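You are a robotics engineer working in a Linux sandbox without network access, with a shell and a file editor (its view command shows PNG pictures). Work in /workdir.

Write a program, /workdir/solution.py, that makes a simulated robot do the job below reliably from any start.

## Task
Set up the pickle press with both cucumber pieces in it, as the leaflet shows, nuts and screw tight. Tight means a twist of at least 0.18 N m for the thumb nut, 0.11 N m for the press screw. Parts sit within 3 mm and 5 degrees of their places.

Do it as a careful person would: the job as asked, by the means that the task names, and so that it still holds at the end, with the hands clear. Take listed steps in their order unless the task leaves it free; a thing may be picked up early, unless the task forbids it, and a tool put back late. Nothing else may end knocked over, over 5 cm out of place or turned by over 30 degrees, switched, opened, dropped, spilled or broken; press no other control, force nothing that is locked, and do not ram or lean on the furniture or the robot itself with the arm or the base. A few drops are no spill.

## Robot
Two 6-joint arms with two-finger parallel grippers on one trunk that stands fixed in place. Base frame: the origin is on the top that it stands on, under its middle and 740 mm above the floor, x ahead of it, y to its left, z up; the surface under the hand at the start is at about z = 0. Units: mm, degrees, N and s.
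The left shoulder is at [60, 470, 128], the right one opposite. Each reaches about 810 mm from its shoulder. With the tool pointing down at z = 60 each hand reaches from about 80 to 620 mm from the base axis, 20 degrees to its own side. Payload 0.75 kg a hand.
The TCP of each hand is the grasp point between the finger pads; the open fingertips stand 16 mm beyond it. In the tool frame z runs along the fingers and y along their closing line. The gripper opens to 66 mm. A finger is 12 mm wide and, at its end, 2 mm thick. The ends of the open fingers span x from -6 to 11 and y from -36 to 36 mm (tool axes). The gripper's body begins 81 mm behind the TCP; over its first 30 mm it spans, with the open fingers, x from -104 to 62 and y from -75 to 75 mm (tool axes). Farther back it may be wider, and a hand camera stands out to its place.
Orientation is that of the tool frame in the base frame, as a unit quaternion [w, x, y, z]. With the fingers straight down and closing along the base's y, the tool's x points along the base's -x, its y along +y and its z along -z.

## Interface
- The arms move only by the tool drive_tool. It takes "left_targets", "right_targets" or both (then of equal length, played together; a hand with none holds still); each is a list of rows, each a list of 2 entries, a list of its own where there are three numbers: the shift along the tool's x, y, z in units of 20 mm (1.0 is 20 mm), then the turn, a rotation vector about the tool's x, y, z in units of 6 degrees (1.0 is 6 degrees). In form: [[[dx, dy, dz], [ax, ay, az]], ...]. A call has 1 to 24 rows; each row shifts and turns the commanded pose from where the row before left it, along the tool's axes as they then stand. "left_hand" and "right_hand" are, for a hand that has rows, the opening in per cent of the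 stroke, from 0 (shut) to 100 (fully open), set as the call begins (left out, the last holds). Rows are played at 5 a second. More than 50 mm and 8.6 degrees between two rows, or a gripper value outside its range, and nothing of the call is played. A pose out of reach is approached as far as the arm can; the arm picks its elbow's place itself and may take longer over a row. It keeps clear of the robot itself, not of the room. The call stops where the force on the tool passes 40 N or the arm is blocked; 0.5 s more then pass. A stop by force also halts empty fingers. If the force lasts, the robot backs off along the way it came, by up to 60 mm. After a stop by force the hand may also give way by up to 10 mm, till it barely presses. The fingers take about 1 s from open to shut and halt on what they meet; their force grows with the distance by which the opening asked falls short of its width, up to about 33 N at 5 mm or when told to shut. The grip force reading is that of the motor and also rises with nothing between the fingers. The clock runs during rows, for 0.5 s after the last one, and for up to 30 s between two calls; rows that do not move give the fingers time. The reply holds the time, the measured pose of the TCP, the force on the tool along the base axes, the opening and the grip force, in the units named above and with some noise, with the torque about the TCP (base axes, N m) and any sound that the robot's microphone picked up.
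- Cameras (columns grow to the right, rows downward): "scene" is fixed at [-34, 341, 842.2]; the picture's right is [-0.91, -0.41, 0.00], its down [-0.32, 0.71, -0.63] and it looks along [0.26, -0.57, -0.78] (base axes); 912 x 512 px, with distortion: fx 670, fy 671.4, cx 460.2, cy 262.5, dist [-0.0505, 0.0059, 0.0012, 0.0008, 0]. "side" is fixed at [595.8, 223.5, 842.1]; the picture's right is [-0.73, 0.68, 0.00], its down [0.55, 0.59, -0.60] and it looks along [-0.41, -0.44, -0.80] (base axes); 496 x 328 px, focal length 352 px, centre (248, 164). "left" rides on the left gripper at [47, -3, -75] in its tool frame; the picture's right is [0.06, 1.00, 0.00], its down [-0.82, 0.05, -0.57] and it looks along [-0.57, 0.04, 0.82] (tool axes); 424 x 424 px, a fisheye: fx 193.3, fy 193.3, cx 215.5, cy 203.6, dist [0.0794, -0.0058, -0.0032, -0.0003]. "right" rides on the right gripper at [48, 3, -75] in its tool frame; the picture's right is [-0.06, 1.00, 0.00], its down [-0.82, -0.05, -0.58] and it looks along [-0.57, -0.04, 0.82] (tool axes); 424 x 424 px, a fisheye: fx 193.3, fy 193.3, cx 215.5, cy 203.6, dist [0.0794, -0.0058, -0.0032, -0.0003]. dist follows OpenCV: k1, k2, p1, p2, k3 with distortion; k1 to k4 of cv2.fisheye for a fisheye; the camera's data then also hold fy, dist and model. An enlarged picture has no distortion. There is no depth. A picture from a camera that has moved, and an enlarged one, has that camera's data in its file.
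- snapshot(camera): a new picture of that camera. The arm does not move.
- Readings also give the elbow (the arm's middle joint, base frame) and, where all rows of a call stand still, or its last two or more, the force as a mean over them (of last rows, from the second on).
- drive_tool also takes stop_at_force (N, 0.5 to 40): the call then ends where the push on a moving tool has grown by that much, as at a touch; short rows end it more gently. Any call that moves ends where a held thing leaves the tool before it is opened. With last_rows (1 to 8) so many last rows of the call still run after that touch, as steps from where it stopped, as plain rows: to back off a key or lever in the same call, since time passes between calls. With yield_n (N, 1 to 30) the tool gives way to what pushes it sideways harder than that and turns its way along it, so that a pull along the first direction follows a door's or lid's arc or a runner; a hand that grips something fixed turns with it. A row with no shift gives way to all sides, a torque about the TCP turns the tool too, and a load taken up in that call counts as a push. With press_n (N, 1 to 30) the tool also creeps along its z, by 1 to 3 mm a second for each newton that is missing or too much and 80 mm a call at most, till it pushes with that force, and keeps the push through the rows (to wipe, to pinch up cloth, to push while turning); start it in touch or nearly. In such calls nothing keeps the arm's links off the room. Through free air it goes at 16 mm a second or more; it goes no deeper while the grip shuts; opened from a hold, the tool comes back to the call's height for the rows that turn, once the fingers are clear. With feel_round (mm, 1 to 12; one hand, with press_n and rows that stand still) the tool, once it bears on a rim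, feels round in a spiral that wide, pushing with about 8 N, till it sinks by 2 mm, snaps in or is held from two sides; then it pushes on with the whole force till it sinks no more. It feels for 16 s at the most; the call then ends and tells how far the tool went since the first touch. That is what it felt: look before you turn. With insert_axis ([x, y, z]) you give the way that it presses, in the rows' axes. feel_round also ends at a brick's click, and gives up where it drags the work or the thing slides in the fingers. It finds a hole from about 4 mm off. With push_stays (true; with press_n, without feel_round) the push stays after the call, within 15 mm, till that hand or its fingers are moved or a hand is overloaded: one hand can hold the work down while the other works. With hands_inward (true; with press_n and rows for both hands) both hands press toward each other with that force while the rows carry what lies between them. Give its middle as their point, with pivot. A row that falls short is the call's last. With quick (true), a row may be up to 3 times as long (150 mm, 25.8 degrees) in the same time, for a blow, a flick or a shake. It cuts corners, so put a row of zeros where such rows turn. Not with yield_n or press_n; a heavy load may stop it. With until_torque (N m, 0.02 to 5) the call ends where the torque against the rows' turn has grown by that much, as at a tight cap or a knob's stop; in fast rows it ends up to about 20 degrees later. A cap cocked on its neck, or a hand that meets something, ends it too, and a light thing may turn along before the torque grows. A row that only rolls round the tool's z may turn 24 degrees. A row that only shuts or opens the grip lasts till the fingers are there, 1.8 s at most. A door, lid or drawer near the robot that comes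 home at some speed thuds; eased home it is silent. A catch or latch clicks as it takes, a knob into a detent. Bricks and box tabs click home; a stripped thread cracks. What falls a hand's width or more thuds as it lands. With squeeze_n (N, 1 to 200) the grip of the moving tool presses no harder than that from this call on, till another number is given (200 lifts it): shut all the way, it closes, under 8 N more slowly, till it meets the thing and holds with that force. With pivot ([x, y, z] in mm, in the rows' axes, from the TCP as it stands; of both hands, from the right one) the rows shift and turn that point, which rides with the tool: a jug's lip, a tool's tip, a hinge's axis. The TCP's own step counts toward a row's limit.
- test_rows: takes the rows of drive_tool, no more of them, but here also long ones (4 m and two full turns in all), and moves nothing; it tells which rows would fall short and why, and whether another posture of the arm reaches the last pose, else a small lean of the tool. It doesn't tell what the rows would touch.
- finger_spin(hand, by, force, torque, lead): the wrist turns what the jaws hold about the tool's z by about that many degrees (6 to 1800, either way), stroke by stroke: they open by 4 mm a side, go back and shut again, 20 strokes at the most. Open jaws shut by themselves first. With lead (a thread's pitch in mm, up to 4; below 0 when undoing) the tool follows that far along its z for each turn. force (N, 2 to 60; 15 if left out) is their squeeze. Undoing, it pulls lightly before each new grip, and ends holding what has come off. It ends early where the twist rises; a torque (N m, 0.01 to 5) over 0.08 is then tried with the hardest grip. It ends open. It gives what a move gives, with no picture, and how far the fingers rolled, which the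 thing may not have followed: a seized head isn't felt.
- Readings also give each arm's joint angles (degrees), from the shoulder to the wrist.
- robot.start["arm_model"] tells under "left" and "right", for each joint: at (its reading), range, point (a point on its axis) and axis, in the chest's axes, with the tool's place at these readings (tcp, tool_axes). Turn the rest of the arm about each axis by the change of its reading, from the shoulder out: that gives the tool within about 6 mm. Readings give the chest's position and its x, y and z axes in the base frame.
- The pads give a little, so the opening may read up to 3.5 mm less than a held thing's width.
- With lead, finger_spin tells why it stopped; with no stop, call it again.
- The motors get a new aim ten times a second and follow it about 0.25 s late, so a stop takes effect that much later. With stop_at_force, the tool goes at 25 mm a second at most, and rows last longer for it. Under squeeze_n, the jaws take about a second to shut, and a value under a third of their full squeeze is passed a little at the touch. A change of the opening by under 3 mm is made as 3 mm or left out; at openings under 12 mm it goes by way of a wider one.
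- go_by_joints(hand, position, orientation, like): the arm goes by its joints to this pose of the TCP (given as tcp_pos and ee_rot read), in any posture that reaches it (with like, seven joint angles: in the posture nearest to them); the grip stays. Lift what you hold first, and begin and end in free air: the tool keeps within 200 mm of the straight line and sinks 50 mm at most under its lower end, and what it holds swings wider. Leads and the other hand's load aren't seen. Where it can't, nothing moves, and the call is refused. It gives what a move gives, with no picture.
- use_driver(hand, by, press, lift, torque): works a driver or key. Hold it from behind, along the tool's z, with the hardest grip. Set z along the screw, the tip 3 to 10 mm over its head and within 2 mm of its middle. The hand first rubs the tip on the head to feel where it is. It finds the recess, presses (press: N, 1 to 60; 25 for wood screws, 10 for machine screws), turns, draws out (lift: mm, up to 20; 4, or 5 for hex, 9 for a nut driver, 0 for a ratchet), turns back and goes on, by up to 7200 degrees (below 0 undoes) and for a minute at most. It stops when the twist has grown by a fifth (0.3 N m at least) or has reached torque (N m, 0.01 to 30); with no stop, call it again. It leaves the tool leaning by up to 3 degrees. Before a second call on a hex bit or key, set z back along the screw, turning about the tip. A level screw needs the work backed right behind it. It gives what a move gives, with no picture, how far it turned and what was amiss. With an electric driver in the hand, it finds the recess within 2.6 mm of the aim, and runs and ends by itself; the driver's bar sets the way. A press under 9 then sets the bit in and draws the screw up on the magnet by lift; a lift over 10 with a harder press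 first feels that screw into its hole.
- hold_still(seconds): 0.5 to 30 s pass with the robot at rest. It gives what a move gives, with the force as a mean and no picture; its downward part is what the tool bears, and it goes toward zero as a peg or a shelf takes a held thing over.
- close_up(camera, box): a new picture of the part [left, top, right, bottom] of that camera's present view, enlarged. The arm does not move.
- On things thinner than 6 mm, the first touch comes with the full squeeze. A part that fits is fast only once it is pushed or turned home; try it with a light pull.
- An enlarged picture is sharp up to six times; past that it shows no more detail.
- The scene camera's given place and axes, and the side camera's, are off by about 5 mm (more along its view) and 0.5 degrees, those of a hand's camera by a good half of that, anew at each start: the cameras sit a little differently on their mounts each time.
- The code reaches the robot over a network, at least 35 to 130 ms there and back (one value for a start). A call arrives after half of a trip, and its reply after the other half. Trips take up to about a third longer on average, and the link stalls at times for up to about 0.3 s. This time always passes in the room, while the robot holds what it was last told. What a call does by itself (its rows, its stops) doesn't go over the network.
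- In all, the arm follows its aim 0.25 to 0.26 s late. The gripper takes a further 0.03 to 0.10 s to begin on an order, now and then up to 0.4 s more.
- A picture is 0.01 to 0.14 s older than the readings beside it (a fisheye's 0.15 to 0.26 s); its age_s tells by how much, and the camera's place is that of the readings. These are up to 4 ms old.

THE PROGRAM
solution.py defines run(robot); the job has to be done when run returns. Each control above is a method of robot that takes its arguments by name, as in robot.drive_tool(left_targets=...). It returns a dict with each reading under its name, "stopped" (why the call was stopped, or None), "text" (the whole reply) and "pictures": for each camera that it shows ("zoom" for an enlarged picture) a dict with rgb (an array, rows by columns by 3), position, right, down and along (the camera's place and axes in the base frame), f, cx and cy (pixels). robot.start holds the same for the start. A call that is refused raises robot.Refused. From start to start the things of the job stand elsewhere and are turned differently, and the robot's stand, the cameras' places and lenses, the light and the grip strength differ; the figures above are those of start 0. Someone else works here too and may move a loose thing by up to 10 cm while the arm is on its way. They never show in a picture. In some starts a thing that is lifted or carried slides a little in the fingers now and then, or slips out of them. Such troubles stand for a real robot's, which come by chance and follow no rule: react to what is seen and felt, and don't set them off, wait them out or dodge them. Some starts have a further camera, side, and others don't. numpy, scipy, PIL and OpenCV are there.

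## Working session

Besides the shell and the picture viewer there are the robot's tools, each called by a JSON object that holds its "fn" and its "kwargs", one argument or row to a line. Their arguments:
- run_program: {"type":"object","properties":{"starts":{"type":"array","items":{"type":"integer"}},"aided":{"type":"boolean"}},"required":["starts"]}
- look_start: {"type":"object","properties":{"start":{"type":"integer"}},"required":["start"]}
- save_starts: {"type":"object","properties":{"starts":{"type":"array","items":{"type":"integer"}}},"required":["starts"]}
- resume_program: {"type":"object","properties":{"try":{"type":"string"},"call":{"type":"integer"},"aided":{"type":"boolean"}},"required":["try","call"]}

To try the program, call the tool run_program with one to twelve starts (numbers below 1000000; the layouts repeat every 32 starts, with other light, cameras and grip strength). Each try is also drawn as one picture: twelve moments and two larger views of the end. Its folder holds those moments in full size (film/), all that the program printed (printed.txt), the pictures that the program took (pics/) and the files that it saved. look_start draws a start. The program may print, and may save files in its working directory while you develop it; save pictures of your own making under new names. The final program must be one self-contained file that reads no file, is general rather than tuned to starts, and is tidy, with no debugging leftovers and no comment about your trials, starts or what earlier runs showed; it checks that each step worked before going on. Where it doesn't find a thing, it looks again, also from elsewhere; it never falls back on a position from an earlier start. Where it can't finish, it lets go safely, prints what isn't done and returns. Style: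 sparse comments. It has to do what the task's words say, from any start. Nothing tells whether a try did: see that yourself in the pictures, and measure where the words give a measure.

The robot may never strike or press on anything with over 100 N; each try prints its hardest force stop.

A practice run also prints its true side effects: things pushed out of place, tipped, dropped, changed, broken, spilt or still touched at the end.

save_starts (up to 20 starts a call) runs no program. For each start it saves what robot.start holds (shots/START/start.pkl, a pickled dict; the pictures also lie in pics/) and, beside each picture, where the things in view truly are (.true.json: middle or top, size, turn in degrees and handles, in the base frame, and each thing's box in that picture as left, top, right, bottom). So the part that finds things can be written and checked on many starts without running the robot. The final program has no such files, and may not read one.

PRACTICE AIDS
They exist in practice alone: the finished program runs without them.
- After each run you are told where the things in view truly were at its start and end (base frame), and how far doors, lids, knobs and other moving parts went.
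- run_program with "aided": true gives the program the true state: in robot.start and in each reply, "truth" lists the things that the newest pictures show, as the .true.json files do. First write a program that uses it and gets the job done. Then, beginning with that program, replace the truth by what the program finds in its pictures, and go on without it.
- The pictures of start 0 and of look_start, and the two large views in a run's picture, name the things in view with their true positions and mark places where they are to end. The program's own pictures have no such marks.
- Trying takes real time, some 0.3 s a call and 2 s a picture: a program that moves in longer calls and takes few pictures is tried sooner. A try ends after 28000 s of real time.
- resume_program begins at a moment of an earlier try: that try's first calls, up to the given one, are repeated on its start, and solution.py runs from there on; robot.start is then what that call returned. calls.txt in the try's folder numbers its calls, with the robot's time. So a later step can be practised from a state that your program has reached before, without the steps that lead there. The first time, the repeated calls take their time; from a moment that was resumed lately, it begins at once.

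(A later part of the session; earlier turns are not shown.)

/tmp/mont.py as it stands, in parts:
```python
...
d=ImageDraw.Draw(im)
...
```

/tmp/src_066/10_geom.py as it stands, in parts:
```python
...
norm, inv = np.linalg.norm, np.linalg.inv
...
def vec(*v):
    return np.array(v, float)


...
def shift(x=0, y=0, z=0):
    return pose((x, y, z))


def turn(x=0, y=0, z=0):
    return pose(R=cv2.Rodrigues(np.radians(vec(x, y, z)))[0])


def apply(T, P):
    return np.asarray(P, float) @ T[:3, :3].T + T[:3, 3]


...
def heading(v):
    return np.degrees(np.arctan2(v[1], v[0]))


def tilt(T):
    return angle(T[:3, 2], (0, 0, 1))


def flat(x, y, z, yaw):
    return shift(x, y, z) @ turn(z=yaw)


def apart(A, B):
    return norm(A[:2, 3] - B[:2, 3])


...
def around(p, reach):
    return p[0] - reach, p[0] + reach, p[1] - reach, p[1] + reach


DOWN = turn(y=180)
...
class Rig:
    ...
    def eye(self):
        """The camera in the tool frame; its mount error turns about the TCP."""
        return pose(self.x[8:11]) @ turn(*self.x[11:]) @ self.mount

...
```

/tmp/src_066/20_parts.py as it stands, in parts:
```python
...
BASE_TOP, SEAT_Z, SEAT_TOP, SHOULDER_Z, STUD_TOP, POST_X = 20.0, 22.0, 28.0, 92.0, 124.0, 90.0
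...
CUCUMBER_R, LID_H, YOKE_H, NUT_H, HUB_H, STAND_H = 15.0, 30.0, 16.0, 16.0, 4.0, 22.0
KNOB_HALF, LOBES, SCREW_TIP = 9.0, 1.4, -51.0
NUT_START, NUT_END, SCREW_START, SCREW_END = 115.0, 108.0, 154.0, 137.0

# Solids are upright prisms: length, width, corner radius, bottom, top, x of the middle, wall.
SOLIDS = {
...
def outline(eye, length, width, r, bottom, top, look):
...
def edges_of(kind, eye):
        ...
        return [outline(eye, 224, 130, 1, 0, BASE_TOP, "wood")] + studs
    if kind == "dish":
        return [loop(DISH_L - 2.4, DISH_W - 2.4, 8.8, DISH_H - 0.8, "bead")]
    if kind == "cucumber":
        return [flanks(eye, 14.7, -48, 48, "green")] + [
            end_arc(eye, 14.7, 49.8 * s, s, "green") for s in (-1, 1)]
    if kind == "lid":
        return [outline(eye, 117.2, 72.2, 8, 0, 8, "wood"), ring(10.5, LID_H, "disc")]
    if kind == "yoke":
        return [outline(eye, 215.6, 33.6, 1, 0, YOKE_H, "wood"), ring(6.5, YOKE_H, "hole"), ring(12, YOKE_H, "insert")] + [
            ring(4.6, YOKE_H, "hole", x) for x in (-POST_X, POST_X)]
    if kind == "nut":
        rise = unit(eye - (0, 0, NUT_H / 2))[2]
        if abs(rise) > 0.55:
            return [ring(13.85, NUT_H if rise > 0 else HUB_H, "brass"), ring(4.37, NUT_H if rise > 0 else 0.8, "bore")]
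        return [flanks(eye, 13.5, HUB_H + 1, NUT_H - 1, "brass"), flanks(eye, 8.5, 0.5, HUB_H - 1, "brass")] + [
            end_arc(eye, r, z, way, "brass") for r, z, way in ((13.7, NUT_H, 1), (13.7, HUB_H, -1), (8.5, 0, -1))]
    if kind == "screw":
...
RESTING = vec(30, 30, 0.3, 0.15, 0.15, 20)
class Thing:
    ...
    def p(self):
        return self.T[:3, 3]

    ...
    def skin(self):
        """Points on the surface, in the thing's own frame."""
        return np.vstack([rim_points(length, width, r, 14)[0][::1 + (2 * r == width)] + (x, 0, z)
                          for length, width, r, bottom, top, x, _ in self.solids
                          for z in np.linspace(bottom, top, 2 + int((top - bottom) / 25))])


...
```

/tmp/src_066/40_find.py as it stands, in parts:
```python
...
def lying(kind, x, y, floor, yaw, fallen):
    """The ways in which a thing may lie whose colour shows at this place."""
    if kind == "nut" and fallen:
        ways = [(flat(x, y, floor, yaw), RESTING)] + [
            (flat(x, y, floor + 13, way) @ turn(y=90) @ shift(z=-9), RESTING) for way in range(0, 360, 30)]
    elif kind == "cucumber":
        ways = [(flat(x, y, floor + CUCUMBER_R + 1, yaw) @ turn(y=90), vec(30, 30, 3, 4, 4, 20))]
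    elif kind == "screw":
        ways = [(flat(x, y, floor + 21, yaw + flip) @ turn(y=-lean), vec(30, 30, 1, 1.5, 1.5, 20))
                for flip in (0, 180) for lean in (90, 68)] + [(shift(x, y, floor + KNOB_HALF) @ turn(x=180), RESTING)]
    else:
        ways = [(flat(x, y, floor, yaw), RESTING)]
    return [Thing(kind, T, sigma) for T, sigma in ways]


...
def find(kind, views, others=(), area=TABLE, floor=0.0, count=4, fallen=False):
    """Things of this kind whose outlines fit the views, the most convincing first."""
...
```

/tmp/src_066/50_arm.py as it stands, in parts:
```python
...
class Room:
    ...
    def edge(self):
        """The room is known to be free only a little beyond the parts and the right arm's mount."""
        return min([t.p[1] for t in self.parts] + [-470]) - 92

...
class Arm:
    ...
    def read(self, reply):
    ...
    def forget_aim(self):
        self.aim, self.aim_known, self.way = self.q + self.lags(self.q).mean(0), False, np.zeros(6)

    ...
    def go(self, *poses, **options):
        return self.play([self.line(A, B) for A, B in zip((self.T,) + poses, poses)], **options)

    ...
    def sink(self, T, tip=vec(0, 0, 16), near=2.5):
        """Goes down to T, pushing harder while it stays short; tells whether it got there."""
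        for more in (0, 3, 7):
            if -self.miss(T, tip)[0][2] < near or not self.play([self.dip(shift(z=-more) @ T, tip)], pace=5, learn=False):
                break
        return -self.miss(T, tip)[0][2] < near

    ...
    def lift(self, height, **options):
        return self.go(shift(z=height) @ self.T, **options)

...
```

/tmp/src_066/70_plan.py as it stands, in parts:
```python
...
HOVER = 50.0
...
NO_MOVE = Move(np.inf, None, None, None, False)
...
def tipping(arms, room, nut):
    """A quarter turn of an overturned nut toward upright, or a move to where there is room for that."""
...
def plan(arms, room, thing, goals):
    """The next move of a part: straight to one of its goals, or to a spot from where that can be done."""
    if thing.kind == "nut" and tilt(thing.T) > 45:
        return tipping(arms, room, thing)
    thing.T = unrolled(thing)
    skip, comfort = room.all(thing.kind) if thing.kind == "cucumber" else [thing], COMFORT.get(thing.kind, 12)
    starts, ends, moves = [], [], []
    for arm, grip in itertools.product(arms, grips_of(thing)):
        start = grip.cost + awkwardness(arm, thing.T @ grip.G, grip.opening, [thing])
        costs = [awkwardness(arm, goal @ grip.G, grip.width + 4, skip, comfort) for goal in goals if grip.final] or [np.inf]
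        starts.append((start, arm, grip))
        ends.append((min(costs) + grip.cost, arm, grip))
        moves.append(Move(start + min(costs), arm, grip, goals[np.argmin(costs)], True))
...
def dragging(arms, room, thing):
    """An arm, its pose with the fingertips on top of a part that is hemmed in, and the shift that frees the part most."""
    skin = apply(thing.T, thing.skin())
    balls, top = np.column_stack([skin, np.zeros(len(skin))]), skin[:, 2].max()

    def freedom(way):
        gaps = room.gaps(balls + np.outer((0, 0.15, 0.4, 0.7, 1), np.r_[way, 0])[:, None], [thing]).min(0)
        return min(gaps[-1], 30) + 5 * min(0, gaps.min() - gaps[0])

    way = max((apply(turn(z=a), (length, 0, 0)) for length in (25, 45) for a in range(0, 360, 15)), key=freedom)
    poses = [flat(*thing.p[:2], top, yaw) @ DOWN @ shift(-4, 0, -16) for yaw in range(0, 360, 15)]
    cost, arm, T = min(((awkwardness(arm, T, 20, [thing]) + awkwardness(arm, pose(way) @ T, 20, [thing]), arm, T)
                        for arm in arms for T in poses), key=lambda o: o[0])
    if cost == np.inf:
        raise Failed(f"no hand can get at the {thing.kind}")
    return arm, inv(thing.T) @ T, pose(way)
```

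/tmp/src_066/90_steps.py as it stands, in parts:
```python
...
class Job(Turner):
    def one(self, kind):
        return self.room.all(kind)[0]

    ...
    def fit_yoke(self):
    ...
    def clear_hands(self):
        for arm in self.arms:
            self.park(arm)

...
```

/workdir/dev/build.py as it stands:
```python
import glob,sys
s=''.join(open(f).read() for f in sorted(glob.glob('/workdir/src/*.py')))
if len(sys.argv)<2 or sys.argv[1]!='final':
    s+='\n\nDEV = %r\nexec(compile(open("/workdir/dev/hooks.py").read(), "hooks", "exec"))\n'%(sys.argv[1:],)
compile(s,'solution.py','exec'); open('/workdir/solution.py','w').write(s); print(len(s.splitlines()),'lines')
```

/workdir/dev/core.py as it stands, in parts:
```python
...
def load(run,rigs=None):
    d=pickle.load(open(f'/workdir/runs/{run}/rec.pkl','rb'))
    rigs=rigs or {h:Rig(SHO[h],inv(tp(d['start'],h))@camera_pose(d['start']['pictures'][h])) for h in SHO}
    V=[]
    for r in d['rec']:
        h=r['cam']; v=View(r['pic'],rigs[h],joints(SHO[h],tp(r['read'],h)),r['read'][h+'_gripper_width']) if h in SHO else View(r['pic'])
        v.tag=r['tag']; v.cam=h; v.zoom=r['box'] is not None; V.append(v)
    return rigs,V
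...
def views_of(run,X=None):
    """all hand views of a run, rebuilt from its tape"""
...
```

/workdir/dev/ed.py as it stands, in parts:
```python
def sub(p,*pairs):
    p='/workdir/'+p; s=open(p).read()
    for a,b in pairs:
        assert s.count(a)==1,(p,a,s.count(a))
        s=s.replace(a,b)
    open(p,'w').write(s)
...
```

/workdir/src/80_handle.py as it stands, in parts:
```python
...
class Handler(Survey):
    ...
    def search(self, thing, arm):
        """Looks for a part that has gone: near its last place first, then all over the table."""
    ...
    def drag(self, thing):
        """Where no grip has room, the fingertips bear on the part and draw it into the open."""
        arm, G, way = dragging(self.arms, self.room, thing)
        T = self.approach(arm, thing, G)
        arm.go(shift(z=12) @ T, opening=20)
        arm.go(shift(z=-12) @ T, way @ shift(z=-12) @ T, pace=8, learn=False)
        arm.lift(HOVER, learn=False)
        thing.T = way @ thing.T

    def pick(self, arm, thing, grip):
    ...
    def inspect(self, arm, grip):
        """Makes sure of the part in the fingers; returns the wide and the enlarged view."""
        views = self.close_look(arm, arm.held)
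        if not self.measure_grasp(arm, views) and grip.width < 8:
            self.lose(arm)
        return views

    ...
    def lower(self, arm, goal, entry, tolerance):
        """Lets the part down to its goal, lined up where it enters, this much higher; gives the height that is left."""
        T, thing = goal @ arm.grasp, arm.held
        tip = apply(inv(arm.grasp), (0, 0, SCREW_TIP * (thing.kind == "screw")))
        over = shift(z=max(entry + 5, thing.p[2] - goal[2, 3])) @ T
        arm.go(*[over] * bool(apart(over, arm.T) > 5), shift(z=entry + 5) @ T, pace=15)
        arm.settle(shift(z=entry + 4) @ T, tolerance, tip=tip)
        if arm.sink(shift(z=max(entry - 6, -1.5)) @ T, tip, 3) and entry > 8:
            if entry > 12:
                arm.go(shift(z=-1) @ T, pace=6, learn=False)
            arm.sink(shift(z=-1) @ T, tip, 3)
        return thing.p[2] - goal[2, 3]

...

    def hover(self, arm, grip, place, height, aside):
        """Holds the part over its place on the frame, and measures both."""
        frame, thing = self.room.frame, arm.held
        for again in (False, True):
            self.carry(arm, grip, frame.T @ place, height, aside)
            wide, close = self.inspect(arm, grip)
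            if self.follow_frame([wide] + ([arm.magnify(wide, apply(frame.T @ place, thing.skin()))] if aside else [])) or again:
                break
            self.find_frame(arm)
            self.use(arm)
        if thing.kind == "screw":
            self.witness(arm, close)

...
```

View /tmp/a.png

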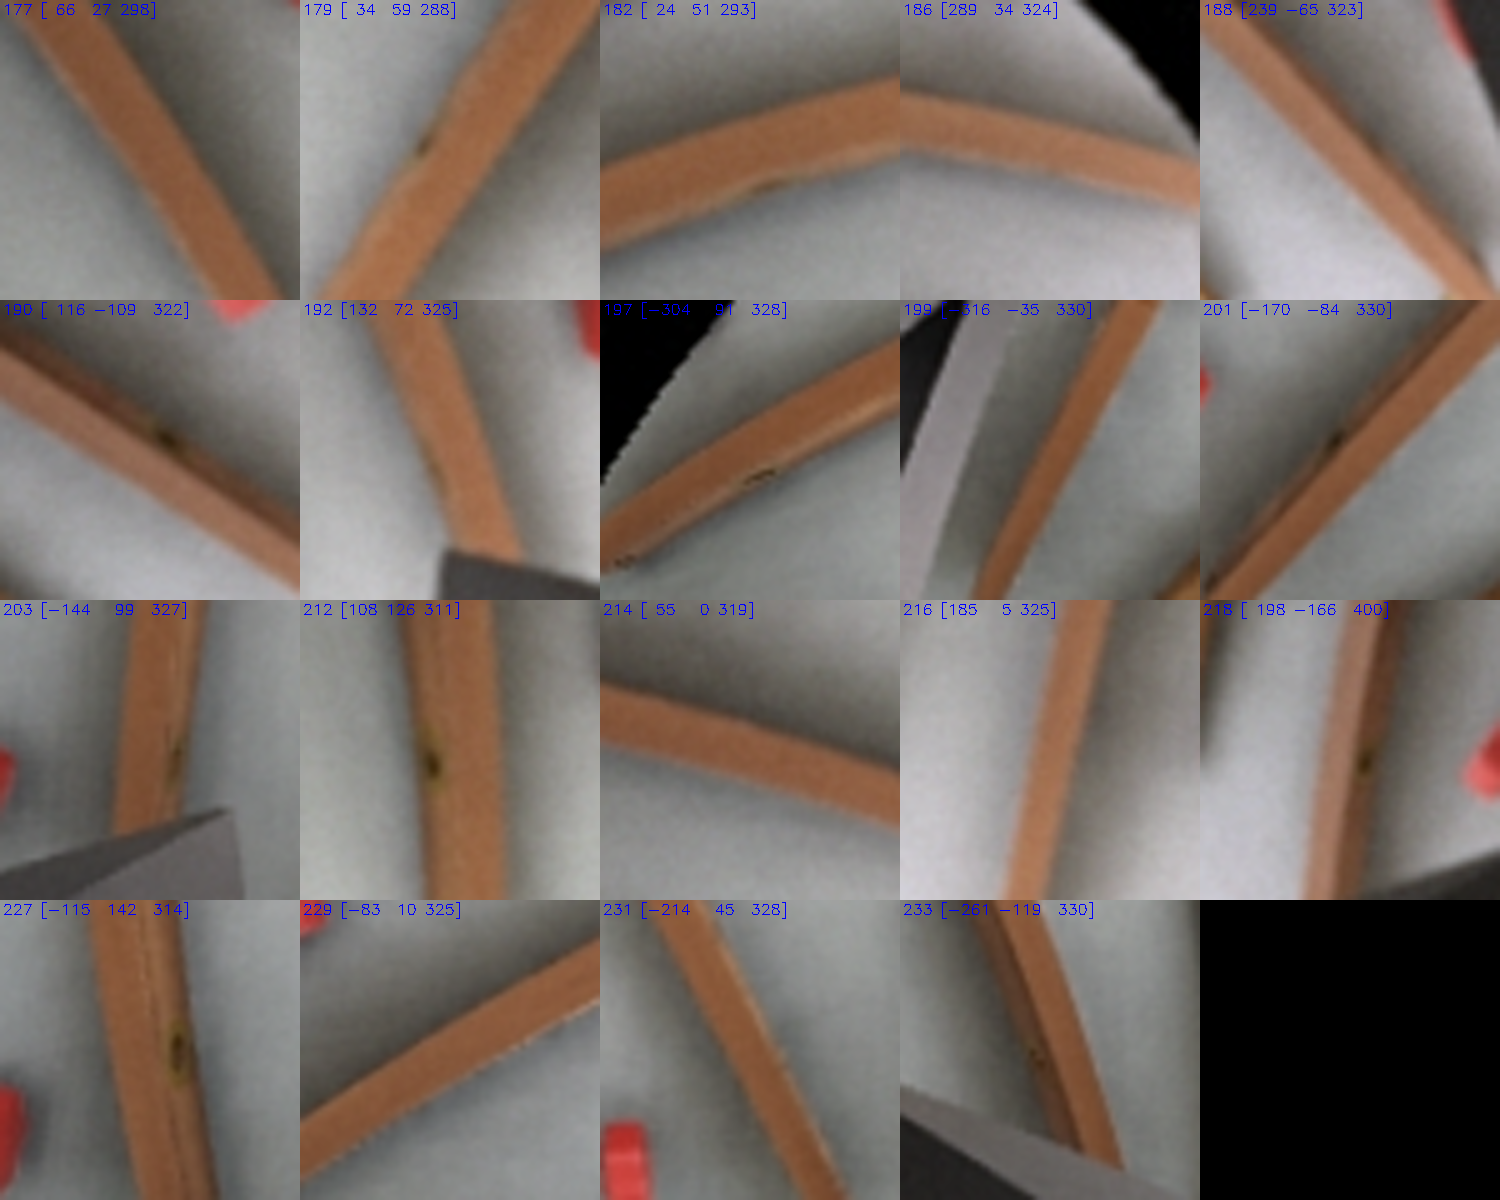

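```bash
cd /workdir && PYTHONPATH=dev python3 - <<'E'
from ed import *
sub('src/20_parts.py',
('''    if kind == "yoke":
        return [outline(eye, 215.6, 33.6''','''    if kind == "yoke" and abs(eye[1]) > 2 * abs(eye[2] - YOKE_H / 2):
        P, T, N, look = outline(apply(inv(ON_EDGE), eye), 215.6, 15.6, 1, -17, 17, "wood")
        return [(apply(ON_EDGE, P), T @ ON_EDGE[:3, :3].T, N @ ON_EDGE[:3, :3].T, look)]
    if kind == "yoke":
        return [outline(eye, 215.6, 33.6'''),
('''NUT_START, NUT_END, SCREW_START, SCREW_END = 115.0, 108.0, 154.0, 137.0
''','''NUT_START, NUT_END, SCREW_START, SCREW_END = 115.0, 108.0, 154.0, 137.0
ON_EDGE = shift(z=YOKE_H / 2) @ turn(x=90)  # in the yoke: its middle, with z toward a narrow side
'''))
sub('src/40_find.py',
('''    elif kind == "cucumber":
        ways =''','''    elif kind == "yoke" and fallen:
        ways = [(flat(x, y, floor, yaw), RESTING), (flat(x, y, floor + 17, yaw) @ inv(ON_EDGE), RESTING)]
    elif kind == "cucumber":
        ways ='''))
sub('src/70_plan.py',
('''    if thing.kind == "nut" and tilt(thing.T) > 45:
        return tipping(arms, room, thing)
''','''    if thing.kind in ("nut", "yoke") and tilt(thing.T) > 45:
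        return tipping(arms, room, thing) if thing.kind == "nut" else NO_MOVE
'''),
('''    way = max((apply(turn(z=a), (length, 0, 0)) for length in (25, 45) for a in range(0, 360, 15)), key=freedom)
    poses = [flat(*thing.p[:2], top, yaw) @ DOWN''','''    ways = [apply(turn(z=a), (length, 0, 0)) for length in (25, 45) for a in range(0, 360, 15)]
    if thing.kind == "yoke" and tilt(thing.T) > 45:
        ways = [thing.T[:3, 2] * (length, length, 0) for length in (-36, 36)]
    way = max(ways, key=freedom)
    poses = [flat(*skin.mean(0)[:2], top, yaw) @ DOWN'''))
sub('src/80_handle.py',
('''        """Where no grip has room, the fingertips bear on the part and draw it into the open."""''',
 '''        """Where no grip will do, the fingertips bear on the part and draw it into the open, or topple a yoke on edge."""'''),
('''        arm.go(shift(z=12) @ T, opening=20)''','''        arm.go(shift(z=12) @ T, opening=20 * (thing.kind != "yoke"))'''),
('''        arm.lift(HOVER, learn=False)
        thing.T = way @ thing.T
''','''        arm.lift(HOVER, learn=False)
        self.search(thing, arm)
'''),
('''            arm.sink(shift(z=-1) @ T, tip, 3)
        return''','''            if thing.kind != "yoke" or thing.p[2] < goal[2, 3] + entry / 2:
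                arm.sink(shift(z=-1) @ T, tip, 3)
        return'''),
('''    def hover(self, arm, grip, place, height, aside):
        """Holds the part over its place on the frame, and measures both."""
        frame, thing = self.room.frame, arm.held
''','''    def unhook(self, arm, grip):
        """A yoke that has gone onto one stud only binds there, unless it is levelled on its way up."""
        self.inspect(arm, grip)
        level = flat(*arm.held.p[:2], self.room.frame.p[2] + STUD_TOP + 3, heading(arm.held.T[:3, 0]))
        arm.go(level @ arm.grasp, pace=4, learn=False)

    def hover(self, arm, grip, place, height, aside):
        """Holds the part over its place on the frame, and measures both."""
        frame, thing = self.room.frame, arm.held
        if thing.kind == "yoke" and apart(frame.T, thing.T) < 15:
            self.unhook(arm, grip)
'''))
E
cat > /tmp/edge.py <<'E'
import sys; sys.path.insert(0,'/workdir/dev')
from core import *
arms,V=views_of('067_start148')
st=pickle.load(open('/workdir/runs/067_start148/ck_lay_lid.pkl','rb'))
parts=[Thing(d['kind'],d['T']) for d in st['parts'] if d['kind']!='yoke']
for v in V:
    if v.n in (177,179,182,190,192,203,214,229):
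        f=find('yoke',[v],parts,around(vec(297,-37,0),200),0,fallen=True)
        print(v.n,[(apply(t.T,(0,0,8)).round(1),round(heading(t.T[:3,0])),round(tilt(t.T)),round(t.support,2),t.seen,round(float(t.score),2)) for t in f])
print()
for run in ('067_start146','067_start150','066_start188','066_start191'):
    arms,V=views_of(run); st=pickle.load(open(f'/workdir/runs/{run}/ck_survey.pkl','rb'))
    parts=[Thing(d['kind'],d['T']) for d in st['parts'] if d['kind']!='yoke']; y=[d['T'] for d in st['parts'] if d['kind']=='yoke'][0]
    print(run,y[:3,3],[[(round(tilt(t.T)),round(t.support,2)) for t in find('yoke',[v],parts,around(y[:3,3],150),0,fallen=True)[:1]] for v in V if v.n<48])
E
python3 /tmp/edge.py
```

```text
177 [(array([237.1,  -4.2,  17. ]), 96, 90, 0.9, 99, 0.64), (array([244.3, -68.1,  17. ]), 96, 90, 0.88, 84, 0.59), (array([229.8,  61.7,  17. ]), 96, 90, 0.86, 71, 0.52)]
179 [(array([238.6, -14.7,  17. ]), 96, 90, 1.0, 112, 0.74), (array([231.6,  48.2,  17. ]), 96, 90, 0.8, 78, 0.55), (array([246.1, -81.8,  17. ]), 96, 90, 0.66, 74, 0.52), (array([224., 113.,  17.]), 97, 90, 0.6, 50, 0.43)]
182 [(array([238.5, -15. ,  17. ]), 96, 90, 1.0, 112, 0.72), (array([231.5,  48.3,  17. ]), 96, 90, 0.81, 78, 0.52), (array([245.9, -81.8,  17. ]), 96, 90, 0.66, 74, 0.5), (array([224.2, 113. ,  17. ]), 96, 90, 0.73, 45, 0.4)]
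190 [(array([236.9,   2.9,  17. ]), 96, 90, 0.85, 95, 0.81), (array([244. , -61.9,  17. ]), 96, 90, 0.74, 83, 0.63), (array([229.8,  67.5,  17. ]), 96, 90, 0.66, 63, 0.6), (array([468.6, -54.4,   8. ]), 88, 0, 0.39, 14, 0.45)]
192 [(array([238.1, -13.7,  17. ]), 96, 90, 1.0, 71, 0.77), (array([245.7, -81.7,  17. ]), 96, 90, 0.67, 70, 0.56), (array([231.3,  46.5,  17. ]), 96, 90, 0.93, 38, 0.34), (array([ 253.1, -146.6,   17. ]), 96, 90, 0.4, 42, 0.29)]
203 [(array([235.5,   3.3,  17. ]), 96, 90, 0.91, 63, 0.74), (array([228.2,  68. ,  17. ]), 97, 90, 0.74, 64, 0.57), (array([242.5, -61.5,  17. ]), 96, 90, 0.93, 38, 0.37), (array([222.1, 131.8,  17. ]), 96, 90, 0.45, 34, 0.3)]
214 [(array([238.7, -15.6,  17. ]), 96, 90, 0.97, 109, 0.61), (array([245.1, -72.7,  17. ]), 96, 90, 0.7, 78, 0.46), (array([229.1,  69.9,  17. ]), 96, 90, 0.59, 66, 0.42), (array([223.3, 124.1,  17. ]), 96, 90, 0.36, 40, 0.32)]
229 [(array([237.7, -15.7,  17. ]), 97, 90, 1.0, 112, 0.59), (array([246. , -87.4,  17. ]), 97, 90, 0.69, 77, 0.43)]

067_start146 [284.07 -22.1   -0.44] [[], [(0, 0.94)], [(0, 0.95)], [(0, 0.82)], [(0, 0.93)], [(0, 0.93)], [(0, 0.89)], [(0, 0.59)], [(0, 0.95)], [(0, 0.98)], [(0, 0.95)], [], [(0, 0.99)], [(0, 0.71)], [(0, 0.72)], [(0, 0.54)], [(0, 1.0)], [(0, 1.0)], [(0, 0.93)], [(0, 0.95)]]
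067_start150 [ 246.91 -320.32   -0.36] [[(0, 0.71)], [(0, 0.99)], [(0, 0.95)], [(0, 0.83)], [], [], [], [(0, 0.43)], [], [], [], [], [(90, 0.47)], [], [(0, 0.37)], [(0, 0.84)], [], [(0, 0.84)], [(0, 0.84)], [(0, 0.91)]]
066_start188 [117.37 -30.21  -0.1 ] [[], [], [(0, 0.38)], [(0, 0.98)], [(0, 0.98)], [(0, 1.0)], [(0, 1.0)], [], [(90, 0.41)], [(0, 1.0)], [(0, 0.57)], [], [], [(0, 0.98)], [(0, 0.98)], [(0, 1.0)], [], [(90, 0.5)], [(0, 1.0)], [(0, 1.0)]]
066_start191 [101.8  -32.1   -0.25] [[(0, 0.95)], [], [(0, 0.46)], [(0, 0.96)], [(0, 0.99)], [(90, 0.6)], [(0, 0.54)], [], [], [(90, 0.83)], [(0, 1.0)], [(90, 0.79)], [], [], [(0, 0.99)], [(0, 0.99)], [], [], [(0, 0.94)], []]
```

```bash
cd /workdir && sed -n 168,178p runs/067_start148/calls.txt; cat > dev/x.py <<'E'
for a in job.arms: a.read(robot.start); a.forget_aim()
yoke = job.one('yoke'); yoke.T = shift(20, -5, 0) @ yoke.T
job.search(yoke, job.arms[0])
job.fit_yoke()
job.clear_hands()
E
python3 dev/build.py x 067_start148 lay_lid
```

```text
168 302.6 s close_up
169 304.1 s drive_tool
170 305.5 s drive_tool
171 307.0 s drive_tool
172 308.4 s drive_tool
173 311.0 s drive_tool
174 312.9 s drive_tool
175 313.7 s go_by_joints
176 317.3 s drive_tool
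177 317.4 s snapshot
178 321.8 s drive_tool
2089 lines
```

{"fn": "resume_program", "kwargs": {
  "try": "067_start148",
  "call": 175
}}

```text
start 148: the program ran to its end; ended at 385 s after 42 calls; force stops 0; side effects: none; picture: runs/068_start148/film.png
truly, at the start (base frame, mm): enamel dish middle [437.0, 248.0, 25.0], turned -13.0 degrees; cucumber piece middle [187.0, 299.0, 15.0], turned 11.0 degrees; cucumber piece middle [119.0, 61.0, 15.0], turned -92.0 degrees; drop lid middle [422.0, -343.0, 15.0], turned -3.0 degrees; yoke bar middle [277.0, -32.0, 8.0], turned -82.0 degrees; thumb nut middle [198.0, -341.0, 8.0], turned -155.0 degrees; thumb nut middle [151.0, -251.0, 8.0], turned 76.0 degrees; press screw middle [148.0, -46.0, 21.0], turned 166.0 degrees; press frame middle [395.0, -70.0, 62.0], turned -90.0 degrees; screw stand middle [300.0, -248.0, 11.0], turned -90.0 degrees; bamboo board middle [252.0, 168.0, 5.0], turned -52.0 degrees; leaflet middle [602.0, -59.0, 133.0], turned -89.0 degrees; new cartridge middle [335.0, 350.0, 38.0], turned 90.0 degrees
truly, at the end (base frame, mm): enamel dish middle [395.0, -70.0, 47.0], turned -90.0 degrees; cucumber piece middle [417.0, -68.0, 41.0], turned -90.0 degrees; cucumber piece middle [373.0, -67.0, 41.0], turned -90.0 degrees; drop lid middle [396.0, -70.0, 71.0], turned 91.0 degrees; yoke bar middle [395.0, -69.0, 100.0], turned -90.0 degrees; thumb nut middle [198.0, -341.0, 8.0], turned -155.0 degrees; thumb nut middle [151.0, -251.0, 8.0], turned 76.0 degrees; press screw middle [148.0, -46.0, 21.0], turned 166.0 degrees; lock knob middle [355.0, 520.0, 159.0], turned -90.0 degrees; sealing collar middle [355.0, 520.0, 116.0], turned -90.0 degrees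; filter housing middle [355.0, 520.0, 87.0], turned 90.0 degrees; new cartridge middle [335.0, 350.0, 38.0], turned 90.0 degrees; stained cartridge middle [355.0, 520.0, 70.0], turned 90.0 degrees; screw stand middle [300.0, -248.0, 11.0], turned -90.0 degrees; bamboo board middle [252.0, 170.0, 5.0], turned -52.0 degrees; leaflet middle [614.0, 550.0, 133.0], turned -90.0 degrees
```

```bash
cd /workdir && ls && wc -l src/*.py && cat dev/x.py && cat src/80_handle.py
```

```text
dev
pics
runs
shots
solution.py
src
start0
   263 src/10_geom.py
   212 src/20_parts.py
   147 src/30_fit.py
   130 src/40_find.py
   317 src/50_arm.py
   119 src/60_survey.py
   179 src/70_plan.py
   347 src/80_handle.py
   125 src/85_thread.py
   246 src/90_steps.py
  2085 total
for a in job.arms: a.read(robot.start); a.forget_aim()
yoke = job.one('yoke'); yoke.T = shift(20, -5, 0) @ yoke.T
job.search(yoke, job.arms[0])
job.fit_yoke()
job.clear_hands()


# ---------------------------------------------------------------- picking and placing

IN_HAND = vec(1.5, 0.8, 0.8, 1.0, 1.5, 1.5)
SLID = vec(6, 1.0, 6, 4, 12, 4)
FOLLOW = vec(6, 6, 1.5, 0.3, 0.3, 3)
SEATED, ASKEW = vec(3, 3, 0.5, 0.3, 0.3, 3), vec(6, 6, 6, 5, 5, 6)
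LEDGES = {"board": 9, "yoke": YOKE_H, "dish": DISH_FLOOR, "lid": 8, "frame": BASE_TOP}
ASTRAY = 6.0
TRIALS = ((0, 0), (0, 0), (1, 1), (-1, -1), (1, -1), (-1, 1))


class Handler(Survey):
    """Takes parts from where they lie to where they belong."""

    def __init__(self, robot):
        super().__init__(robot)
        self.placed, self.guide = [], None

    def other(self, arm):
        return self.arms[self.arms[0] is arm]

    def nearer(self, thing):
        return min(self.arms, key=lambda arm: norm(arm.shoulder - thing.p))

    def use(self, arm):
        self.park(self.other(arm))

    def refit(self, views, thing, guesses=None, axes=np.eye(3)):
        """Fits the thing anew from guesses (pose, spread, reach); a later one has to do clearly better to count."""
        best, others = None, self.room.without(thing)
        for T, sigma, reach in guesses or [(thing.T, thing.sigma, 8)]:
            trial = Thing(thing.kind, T, sigma)
            trial.axes = axes
            fit(views, [trial], np.geomspace(reach, 1.1, 2 + int(np.log2(reach))), others)
            if trial.support > 0.45 and trial.seen > (1.15 * best.seen if best else 11):
                best = trial
                if best.support > 0.85 and best.seen > 25:
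                    break
        if best:
            thing.T, thing.support, thing.seen = best.T, best.support, best.seen
        return bool(best)

    def spot(self, thing, views, area):
        """Looks for a loose part. A small one may lie on something else; one view may take the leaflet's print for it."""
        others, small, finds = self.room.without(thing), thing.kind in ("cucumber", "nut", "screw"), []
        for base in [None] + [t for t in others if small and t.kind in LEDGES]:
            floor = base.p[2] + LEDGES[base.kind] if base else 0
            for found in find(thing.kind, views, others, around(base.p, 125) if base else area, floor, fallen=True):
                middle = apply(found.T, found.skin()).mean(0)
                borne = not base or base.distance(vec(*middle[:2], floor)) < 2
                printed = small and len(views) == 1 and middle[0] > self.room.home[0] + 115
                if found.support > 0.5 and borne and not printed and all(t.distance(middle) > 3 for t in others):
                    finds.append(found)
        if finds:
            best = max(finds, key=lambda t: t.score * t.support * t.seen)
            thing.T, thing.sigma = best.T, best.sigma
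        return bool(finds)

    def search(self, thing, arm):
        """Looks for a part that has gone: near its last place first, then all over the table."""
        for yaw in (0, 70, -70):
            T = arm.vantage(thing.p * (1, 1, 0), 240, yaw)
            if T is not None:
                arm.travel(T, OPEN, still=4)
                if self.spot(thing, [arm.look()], around(thing.p, 200)):
                    return
        for lookouts, seeker in itertools.product((LOOKOUTS, MORE_LOOKOUTS), (arm, self.other(arm))):
            self.use(seeker)
            if self.spot(thing, self.look_round(seeker, lookouts), TABLE):
                return
        raise Failed(f"the {thing.kind} was not found")

    def refresh(self, view, but):
        """Follows the loose things in a view that may have been moved."""
        for thing in self.room.without(self.room.frame, *self.placed, *but):
            if view.shows(view.project(apply(thing.T, thing.skin()))).mean() > 0.7 and apart(view.T, thing.T) < 260:
                trial = Thing(thing.kind, thing.T, thing.sigma)
                fit([view], [trial], (4, 2), self.room.without(thing))
                if trial.support < 0.35:
                    self.spot(thing, [view], around(thing.p, 140))

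    def close_look(self, arm, thing):
        wide = arm.look()
        return [wide, arm.magnify(wide, apply(thing.T, thing.skin()))]

    def approach(self, arm, thing, G):
        """Looks at a part from just short of the hand's pose on it, and returns that pose."""
        self.use(arm)
        planned = thing.T
        arm.travel(arm.within_reach(thing.T @ G @ shift(z=-HOVER)), OPEN, still=4)
        views = self.close_look(arm, thing)
        if not self.refit(views, thing):
            if not self.spot(thing, views[:1], around(thing.p, 150)):
                self.search(thing, arm)
            raise Retry
        self.refresh(views[0], [thing])
        if thing.kind == "nut":
            thing.T = right_way(views[1], thing)
        if apart(planned, thing.T) > 6 or angle(planned[:3, 2], thing.T[:3, 2]) > 45:
            raise Retry
        return thing.T @ G

    def drag(self, thing):
        """Where no grip will do, the fingertips bear on the part and draw it into the open, or topple a yoke on edge."""
        arm, G, way = dragging(self.arms, self.room, thing)
        T = self.approach(arm, thing, G)
        arm.go(shift(z=12) @ T, opening=20 * (thing.kind != "yoke"))
        arm.go(shift(z=-12) @ T, way @ shift(z=-12) @ T, pace=8, learn=False)
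        arm.lift(HOVER, learn=False)
        self.search(thing, arm)

    def pick(self, arm, thing, grip):
        T = self.approach(arm, thing, grip.G)
        if awkwardness(arm, T, grip.opening, [thing]) == np.inf:
            raise Retry
        above = arm.within_reach(T @ shift(z=-min(HOVER, apply(thing.T, thing.skin())[:, 2].max() - T[2, 3] + 22)))
        arm.go(above, opening=grip.opening)
        arm.settle(above, vec(1.5, 1.5, 6, 2, 2, 2), 3)
        free = arm.go(T, pace=15) and norm(between(arm.T, T)[:3]) < 9
        if not (free and (arm.settle(T, vec(1.4, 1.4, 2, 2, 2, 2), 2) or arm.sink(T))):
            arm.failures.append(T)
            arm.go(arm.within_reach(T @ shift(z=-HOVER)), learn=False)
            raise Retry
        arm.fingers(0, squeeze_n=200)
        if not self.holds(arm, grip):
            arm.failures.append(T)
            self.let_go(arm, grip.width)
            raise Retry
        inside = inv(arm.T) @ thing.T
        inside[1, 3] -= apply(inside, grip.G[:3, 3])[1]
        arm.held, arm.grip, arm.grasp = thing, grip, inv(inside)
        if thing in self.placed:
            self.placed.remove(thing)

    @staticmethod
    def holds(arm, grip):
        return grip.width - 8 < arm.width < grip.width + 5

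    def let_go(self, arm, width, room=12.0):
        """Opens the fingers and draws them off the part."""
        arm.held = None
        arm.fingers(max(width, arm.width) + room)
        arm.go(arm.within_reach(arm.T @ shift(z=-HOVER)), pace=25, learn=False)

    def lose(self, arm):
        thing = arm.held
        arm.held = None
        arm.fingers(OPEN)
        self.search(thing, arm)
        raise Retry

    def measure_grasp(self, arm, views, firm=True):
        """Takes from the views how the part sits in the fingers, where it may have slid or pivoted."""
        thing = arm.held
        pivoted = [(arm.T @ shift(z=4) @ turn(y=by) @ shift(z=-4) @ inv(grasp), SLID, 10)
                   for by in (0, -12, 12, -24, 24) for grasp in [arm.grasp] + [arm.grip.G] * (not firm)]
        seen = self.refit(views, thing, [(thing.T, IN_HAND, 3)] * firm + pivoted, arm.T[:3, :3])
        arm.grasp = inv(thing.T) @ arm.T
        return seen

    def inspect(self, arm, grip):
        """Makes sure of the part in the fingers; returns the wide and the enlarged view."""
        views = self.close_look(arm, arm.held)
        if not self.measure_grasp(arm, views) and grip.width < 8:
            self.lose(arm)
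        return views

    def witness(self, arm, own):
        """A hand cannot see a held part lean toward its camera, so the other hand looks from the side."""
        other = self.other(arm)
        self.room.hands = [Thing("hand", arm.T, solids=HULL)]
        T = other.vantage(self.guide.p + (0, 0, 35), 130, slant=45, offset=-25)
        if T is not None:
            other.travel(T, OPEN, still=4)
            self.side_look(other, arm, own)
            self.park(other)
            arm.read(other.reply)
        self.room.hands = []

    def side_look(self, other, arm, own):
        thing, guide = arm.held, self.guide
        arm.read(other.reply)
        own.q = arm.q
        own.place()
        wide = other.look()
        close = other.magnify(wide, np.vstack([apply(thing.T, thing.skin()), guide.p]))
        for view in (wide, close):
            view.mask |= view.hand_mask(arm.T, arm.width)
        seen = Thing(guide.kind, guide.T, FOLLOW)
        fit([wide, close], [seen], (10, 6, 3, 1.5, 1.1), self.room.without(guide))
        if seen.support > 0.45:
            close.lay_onto(guide, seen.T)
            self.measure_grasp(arm, [own, close], firm=False)

    def carry(self, arm, grip, goal, height, aside=0.0):
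        """Takes the held part to this height over a goal, aside so as not to hide it."""
        arm.lift(12, pace=15, learn=False, still=1)
        if self.holds(arm, grip):
            arm.travel(arm.leaning(shift(z=height) @ goal @ arm.grasp @ shift(-aside)), still=4)
        if not self.holds(arm, grip):
            self.lose(arm)

    def lower(self, arm, goal, entry, tolerance):
        """Lets the part down to its goal, lined up where it enters, this much higher; gives the height that is left."""
        T, thing = goal @ arm.grasp, arm.held
        tip = apply(inv(arm.grasp), (0, 0, SCREW_TIP * (thing.kind == "screw")))
        over = shift(z=max(entry + 5, thing.p[2] - goal[2, 3])) @ T
        arm.go(*[over] * bool(apart(over, arm.T) > 5), shift(z=entry + 5) @ T, pace=15)
        arm.settle(shift(z=entry + 4) @ T, tolerance, tip=tip)
        if arm.sink(shift(z=max(entry - 6, -1.5)) @ T, tip, 3) and entry > 8:
            if entry > 12:
                arm.go(shift(z=-1) @ T, pace=6, learn=False)
            if thing.kind != "yoke" or thing.p[2] < goal[2, 3] + entry / 2:
                arm.sink(shift(z=-1) @ T, tip, 3)
        return thing.p[2] - goal[2, 3]

    def move_frame(self, change):
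        for thing in [self.room.frame] + self.placed:
            thing.T = change @ thing.T

    def follow(self, views, mark, guess, support, seen=0):
        """Refits a part of the press; where it fits well, all that is built goes along."""
        before = mark.T
        sure = self.refit(views, mark, [(guess, FOLLOW, 6)]) and mark.support > support and mark.seen > seen
        change, mark.T = mark.T @ inv(before), before
        if sure:
            self.move_frame(change)
        return sure

    def follow_frame(self, views):
        """Takes the frame, and a guide on it, as this hand sees them; tells whether the frame is where it was."""
        sure = self.follow(views, self.room.frame, self.room.frame.T, 0.68, 20)
        if self.guide:
            self.follow(views, self.guide, self.guide.T, 0.45)
        return sure

    def find_frame(self, arm):
        """Looks for the frame from above, with a free hand."""
        frame, arm = self.room.frame, self.other(arm) if arm.held else arm
        self.use(arm)
        for yaw, sway in ((0, 0), (65, 16), (-65, -16), (-20, 20), (20, -20)):
            T = arm.vantage(frame.p, 280, yaw, sway)
            if T is not None:
                arm.travel(T, OPEN, still=4)
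                view = arm.look()
                if self.follow([view], frame, scan(view, frame, self.room.without(frame), 120, 4, range(-48, 49, 4)), 0.68, 90):
                    return
        raise Failed("the press frame was not found again")

    def unhook(self, arm, grip):
        """A yoke that has gone onto one stud only binds there, unless it is levelled on its way up."""
        self.inspect(arm, grip)
        level = flat(*arm.held.p[:2], self.room.frame.p[2] + STUD_TOP + 3, heading(arm.held.T[:3, 0]))
        arm.go(level @ arm.grasp, pace=4, learn=False)

    def hover(self, arm, grip, place, height, aside):
        """Holds the part over its place on the frame, and measures both."""
        frame, thing = self.room.frame, arm.held
        if thing.kind == "yoke" and apart(frame.T, thing.T) < 15:
            self.unhook(arm, grip)
        for again in (False, True):
            self.carry(arm, grip, frame.T @ place, height, aside)
            wide, close = self.inspect(arm, grip)
            if self.follow_frame([wide] + ([arm.magnify(wide, apply(frame.T @ place, thing.skin()))] if aside else [])) or again:
                break
            self.find_frame(arm)
            self.use(arm)
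        if thing.kind == "screw":
            self.witness(arm, close)

    def build_in(self, arm, grip, place, height, entry, tolerance, near=3.0, aside=0.0):
        """Takes the held part down to its place on the frame, lifting it to look anew where it catches."""
        thing, planned = arm.held, self.room.frame.T @ place @ grip.G
        for ahead, across in TRIALS:
            self.hover(arm, grip, place, height, aside)
            goal = self.room.frame.T @ place
            changed = (np.abs(between(planned, goal @ arm.grasp)) > (12, 12, 12, 5, 5, 8)).any()
            if changed and awkwardness(arm, goal @ arm.grasp, arm.width, self.room.all(thing.kind)) == np.inf:
                break
            offset = apply(turn(z=heading(-arm.T[:3, 0])), (ahead, across, 0))
            left = self.lower(arm, pose(offset) @ goal, entry, tolerance)
            if not self.holds(arm, grip):
                self.lose(arm)
            if left < near:
                return
        self.put_down(arm, grip)
        raise Retry

    def look_back(self, arm, thing):
        """Views of a part that has been set down; the frame is measured along with it."""
        arm.go(arm.within_reach(shift(z=20) @ arm.T), opening=OPEN, still=4)
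        views = self.close_look(arm, thing)
        if not self.follow_frame(views[:1]):
            self.find_frame(arm)
        return views

    def check(self, arm, thing, place, sigma=SEATED):
        """Tells how far off its place on the frame a part has come to lie; if far, the frame itself may have moved."""
        frame, views = self.room.frame, self.look_back(arm, thing)
        seen = self.refit(views, thing, [(frame.T @ place, sigma, 8), (thing.T, ASKEW, 12)])
        if not seen or apart(frame.T @ place, thing.T) > ASTRAY:
            self.find_frame(arm)
            views = self.close_look(arm, Thing(thing.kind, frame.T @ place))
            if not (self.refit(views, thing, [(frame.T @ place, sigma, 8), (thing.T, ASKEW, 12)]) or seen):
                self.search(thing, arm)
        return between(frame.T @ place, thing.T)

    def set_aside(self, arm, grip, goal):
        thing = arm.held
        self.carry(arm, grip, goal, 25)
        self.refresh(arm.look(), [thing])
        self.lower(arm, goal, 2, ROUGH)
        self.let_go(arm, grip.width)
        thing.T = goal

    def put_down(self, arm, grip):
        """Sets the held part on a free spot of the table."""
        thing, spots = arm.held, []
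        for cost, spot in free_spots(self.room, thing):
            cost += awkwardness(arm, spot @ arm.grasp, grip.opening, [thing])
            spots += [(cost, spot)] * int(cost < np.inf)
            if len(spots) > 30:
                break
        if not spots:
            raise Failed(f"there is no room to put the {thing.kind} down")
        self.set_aside(arm, grip, min(spots, key=lambda s: s[0])[1])

    def advance(self, thing, goals, put):
        """One move of a part; tells whether put, which sets it down on a goal and checks it, is content."""
        move = plan(self.arms, self.room, thing, goals)
        if move.cost == np.inf:
            self.drag(thing)
            return False
        self.pick(move.arm, thing, move.grip)
        if not move.final:
            self.set_aside(move.arm, move.grip, move.goal)
        return move.final and put(move.arm, move.grip, inv(self.room.frame.T) @ move.goal)

    def bring(self, thing, goals, put, arrived=lambda thing: False):
        for _ in range(16):
            with contextlib.suppress(Retry):
                if arrived(thing) or self.advance(thing, goals(), put):
                    self.placed.append(thing)
                    return
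        raise Failed(f"the {thing.kind} could not be put in its place")
```

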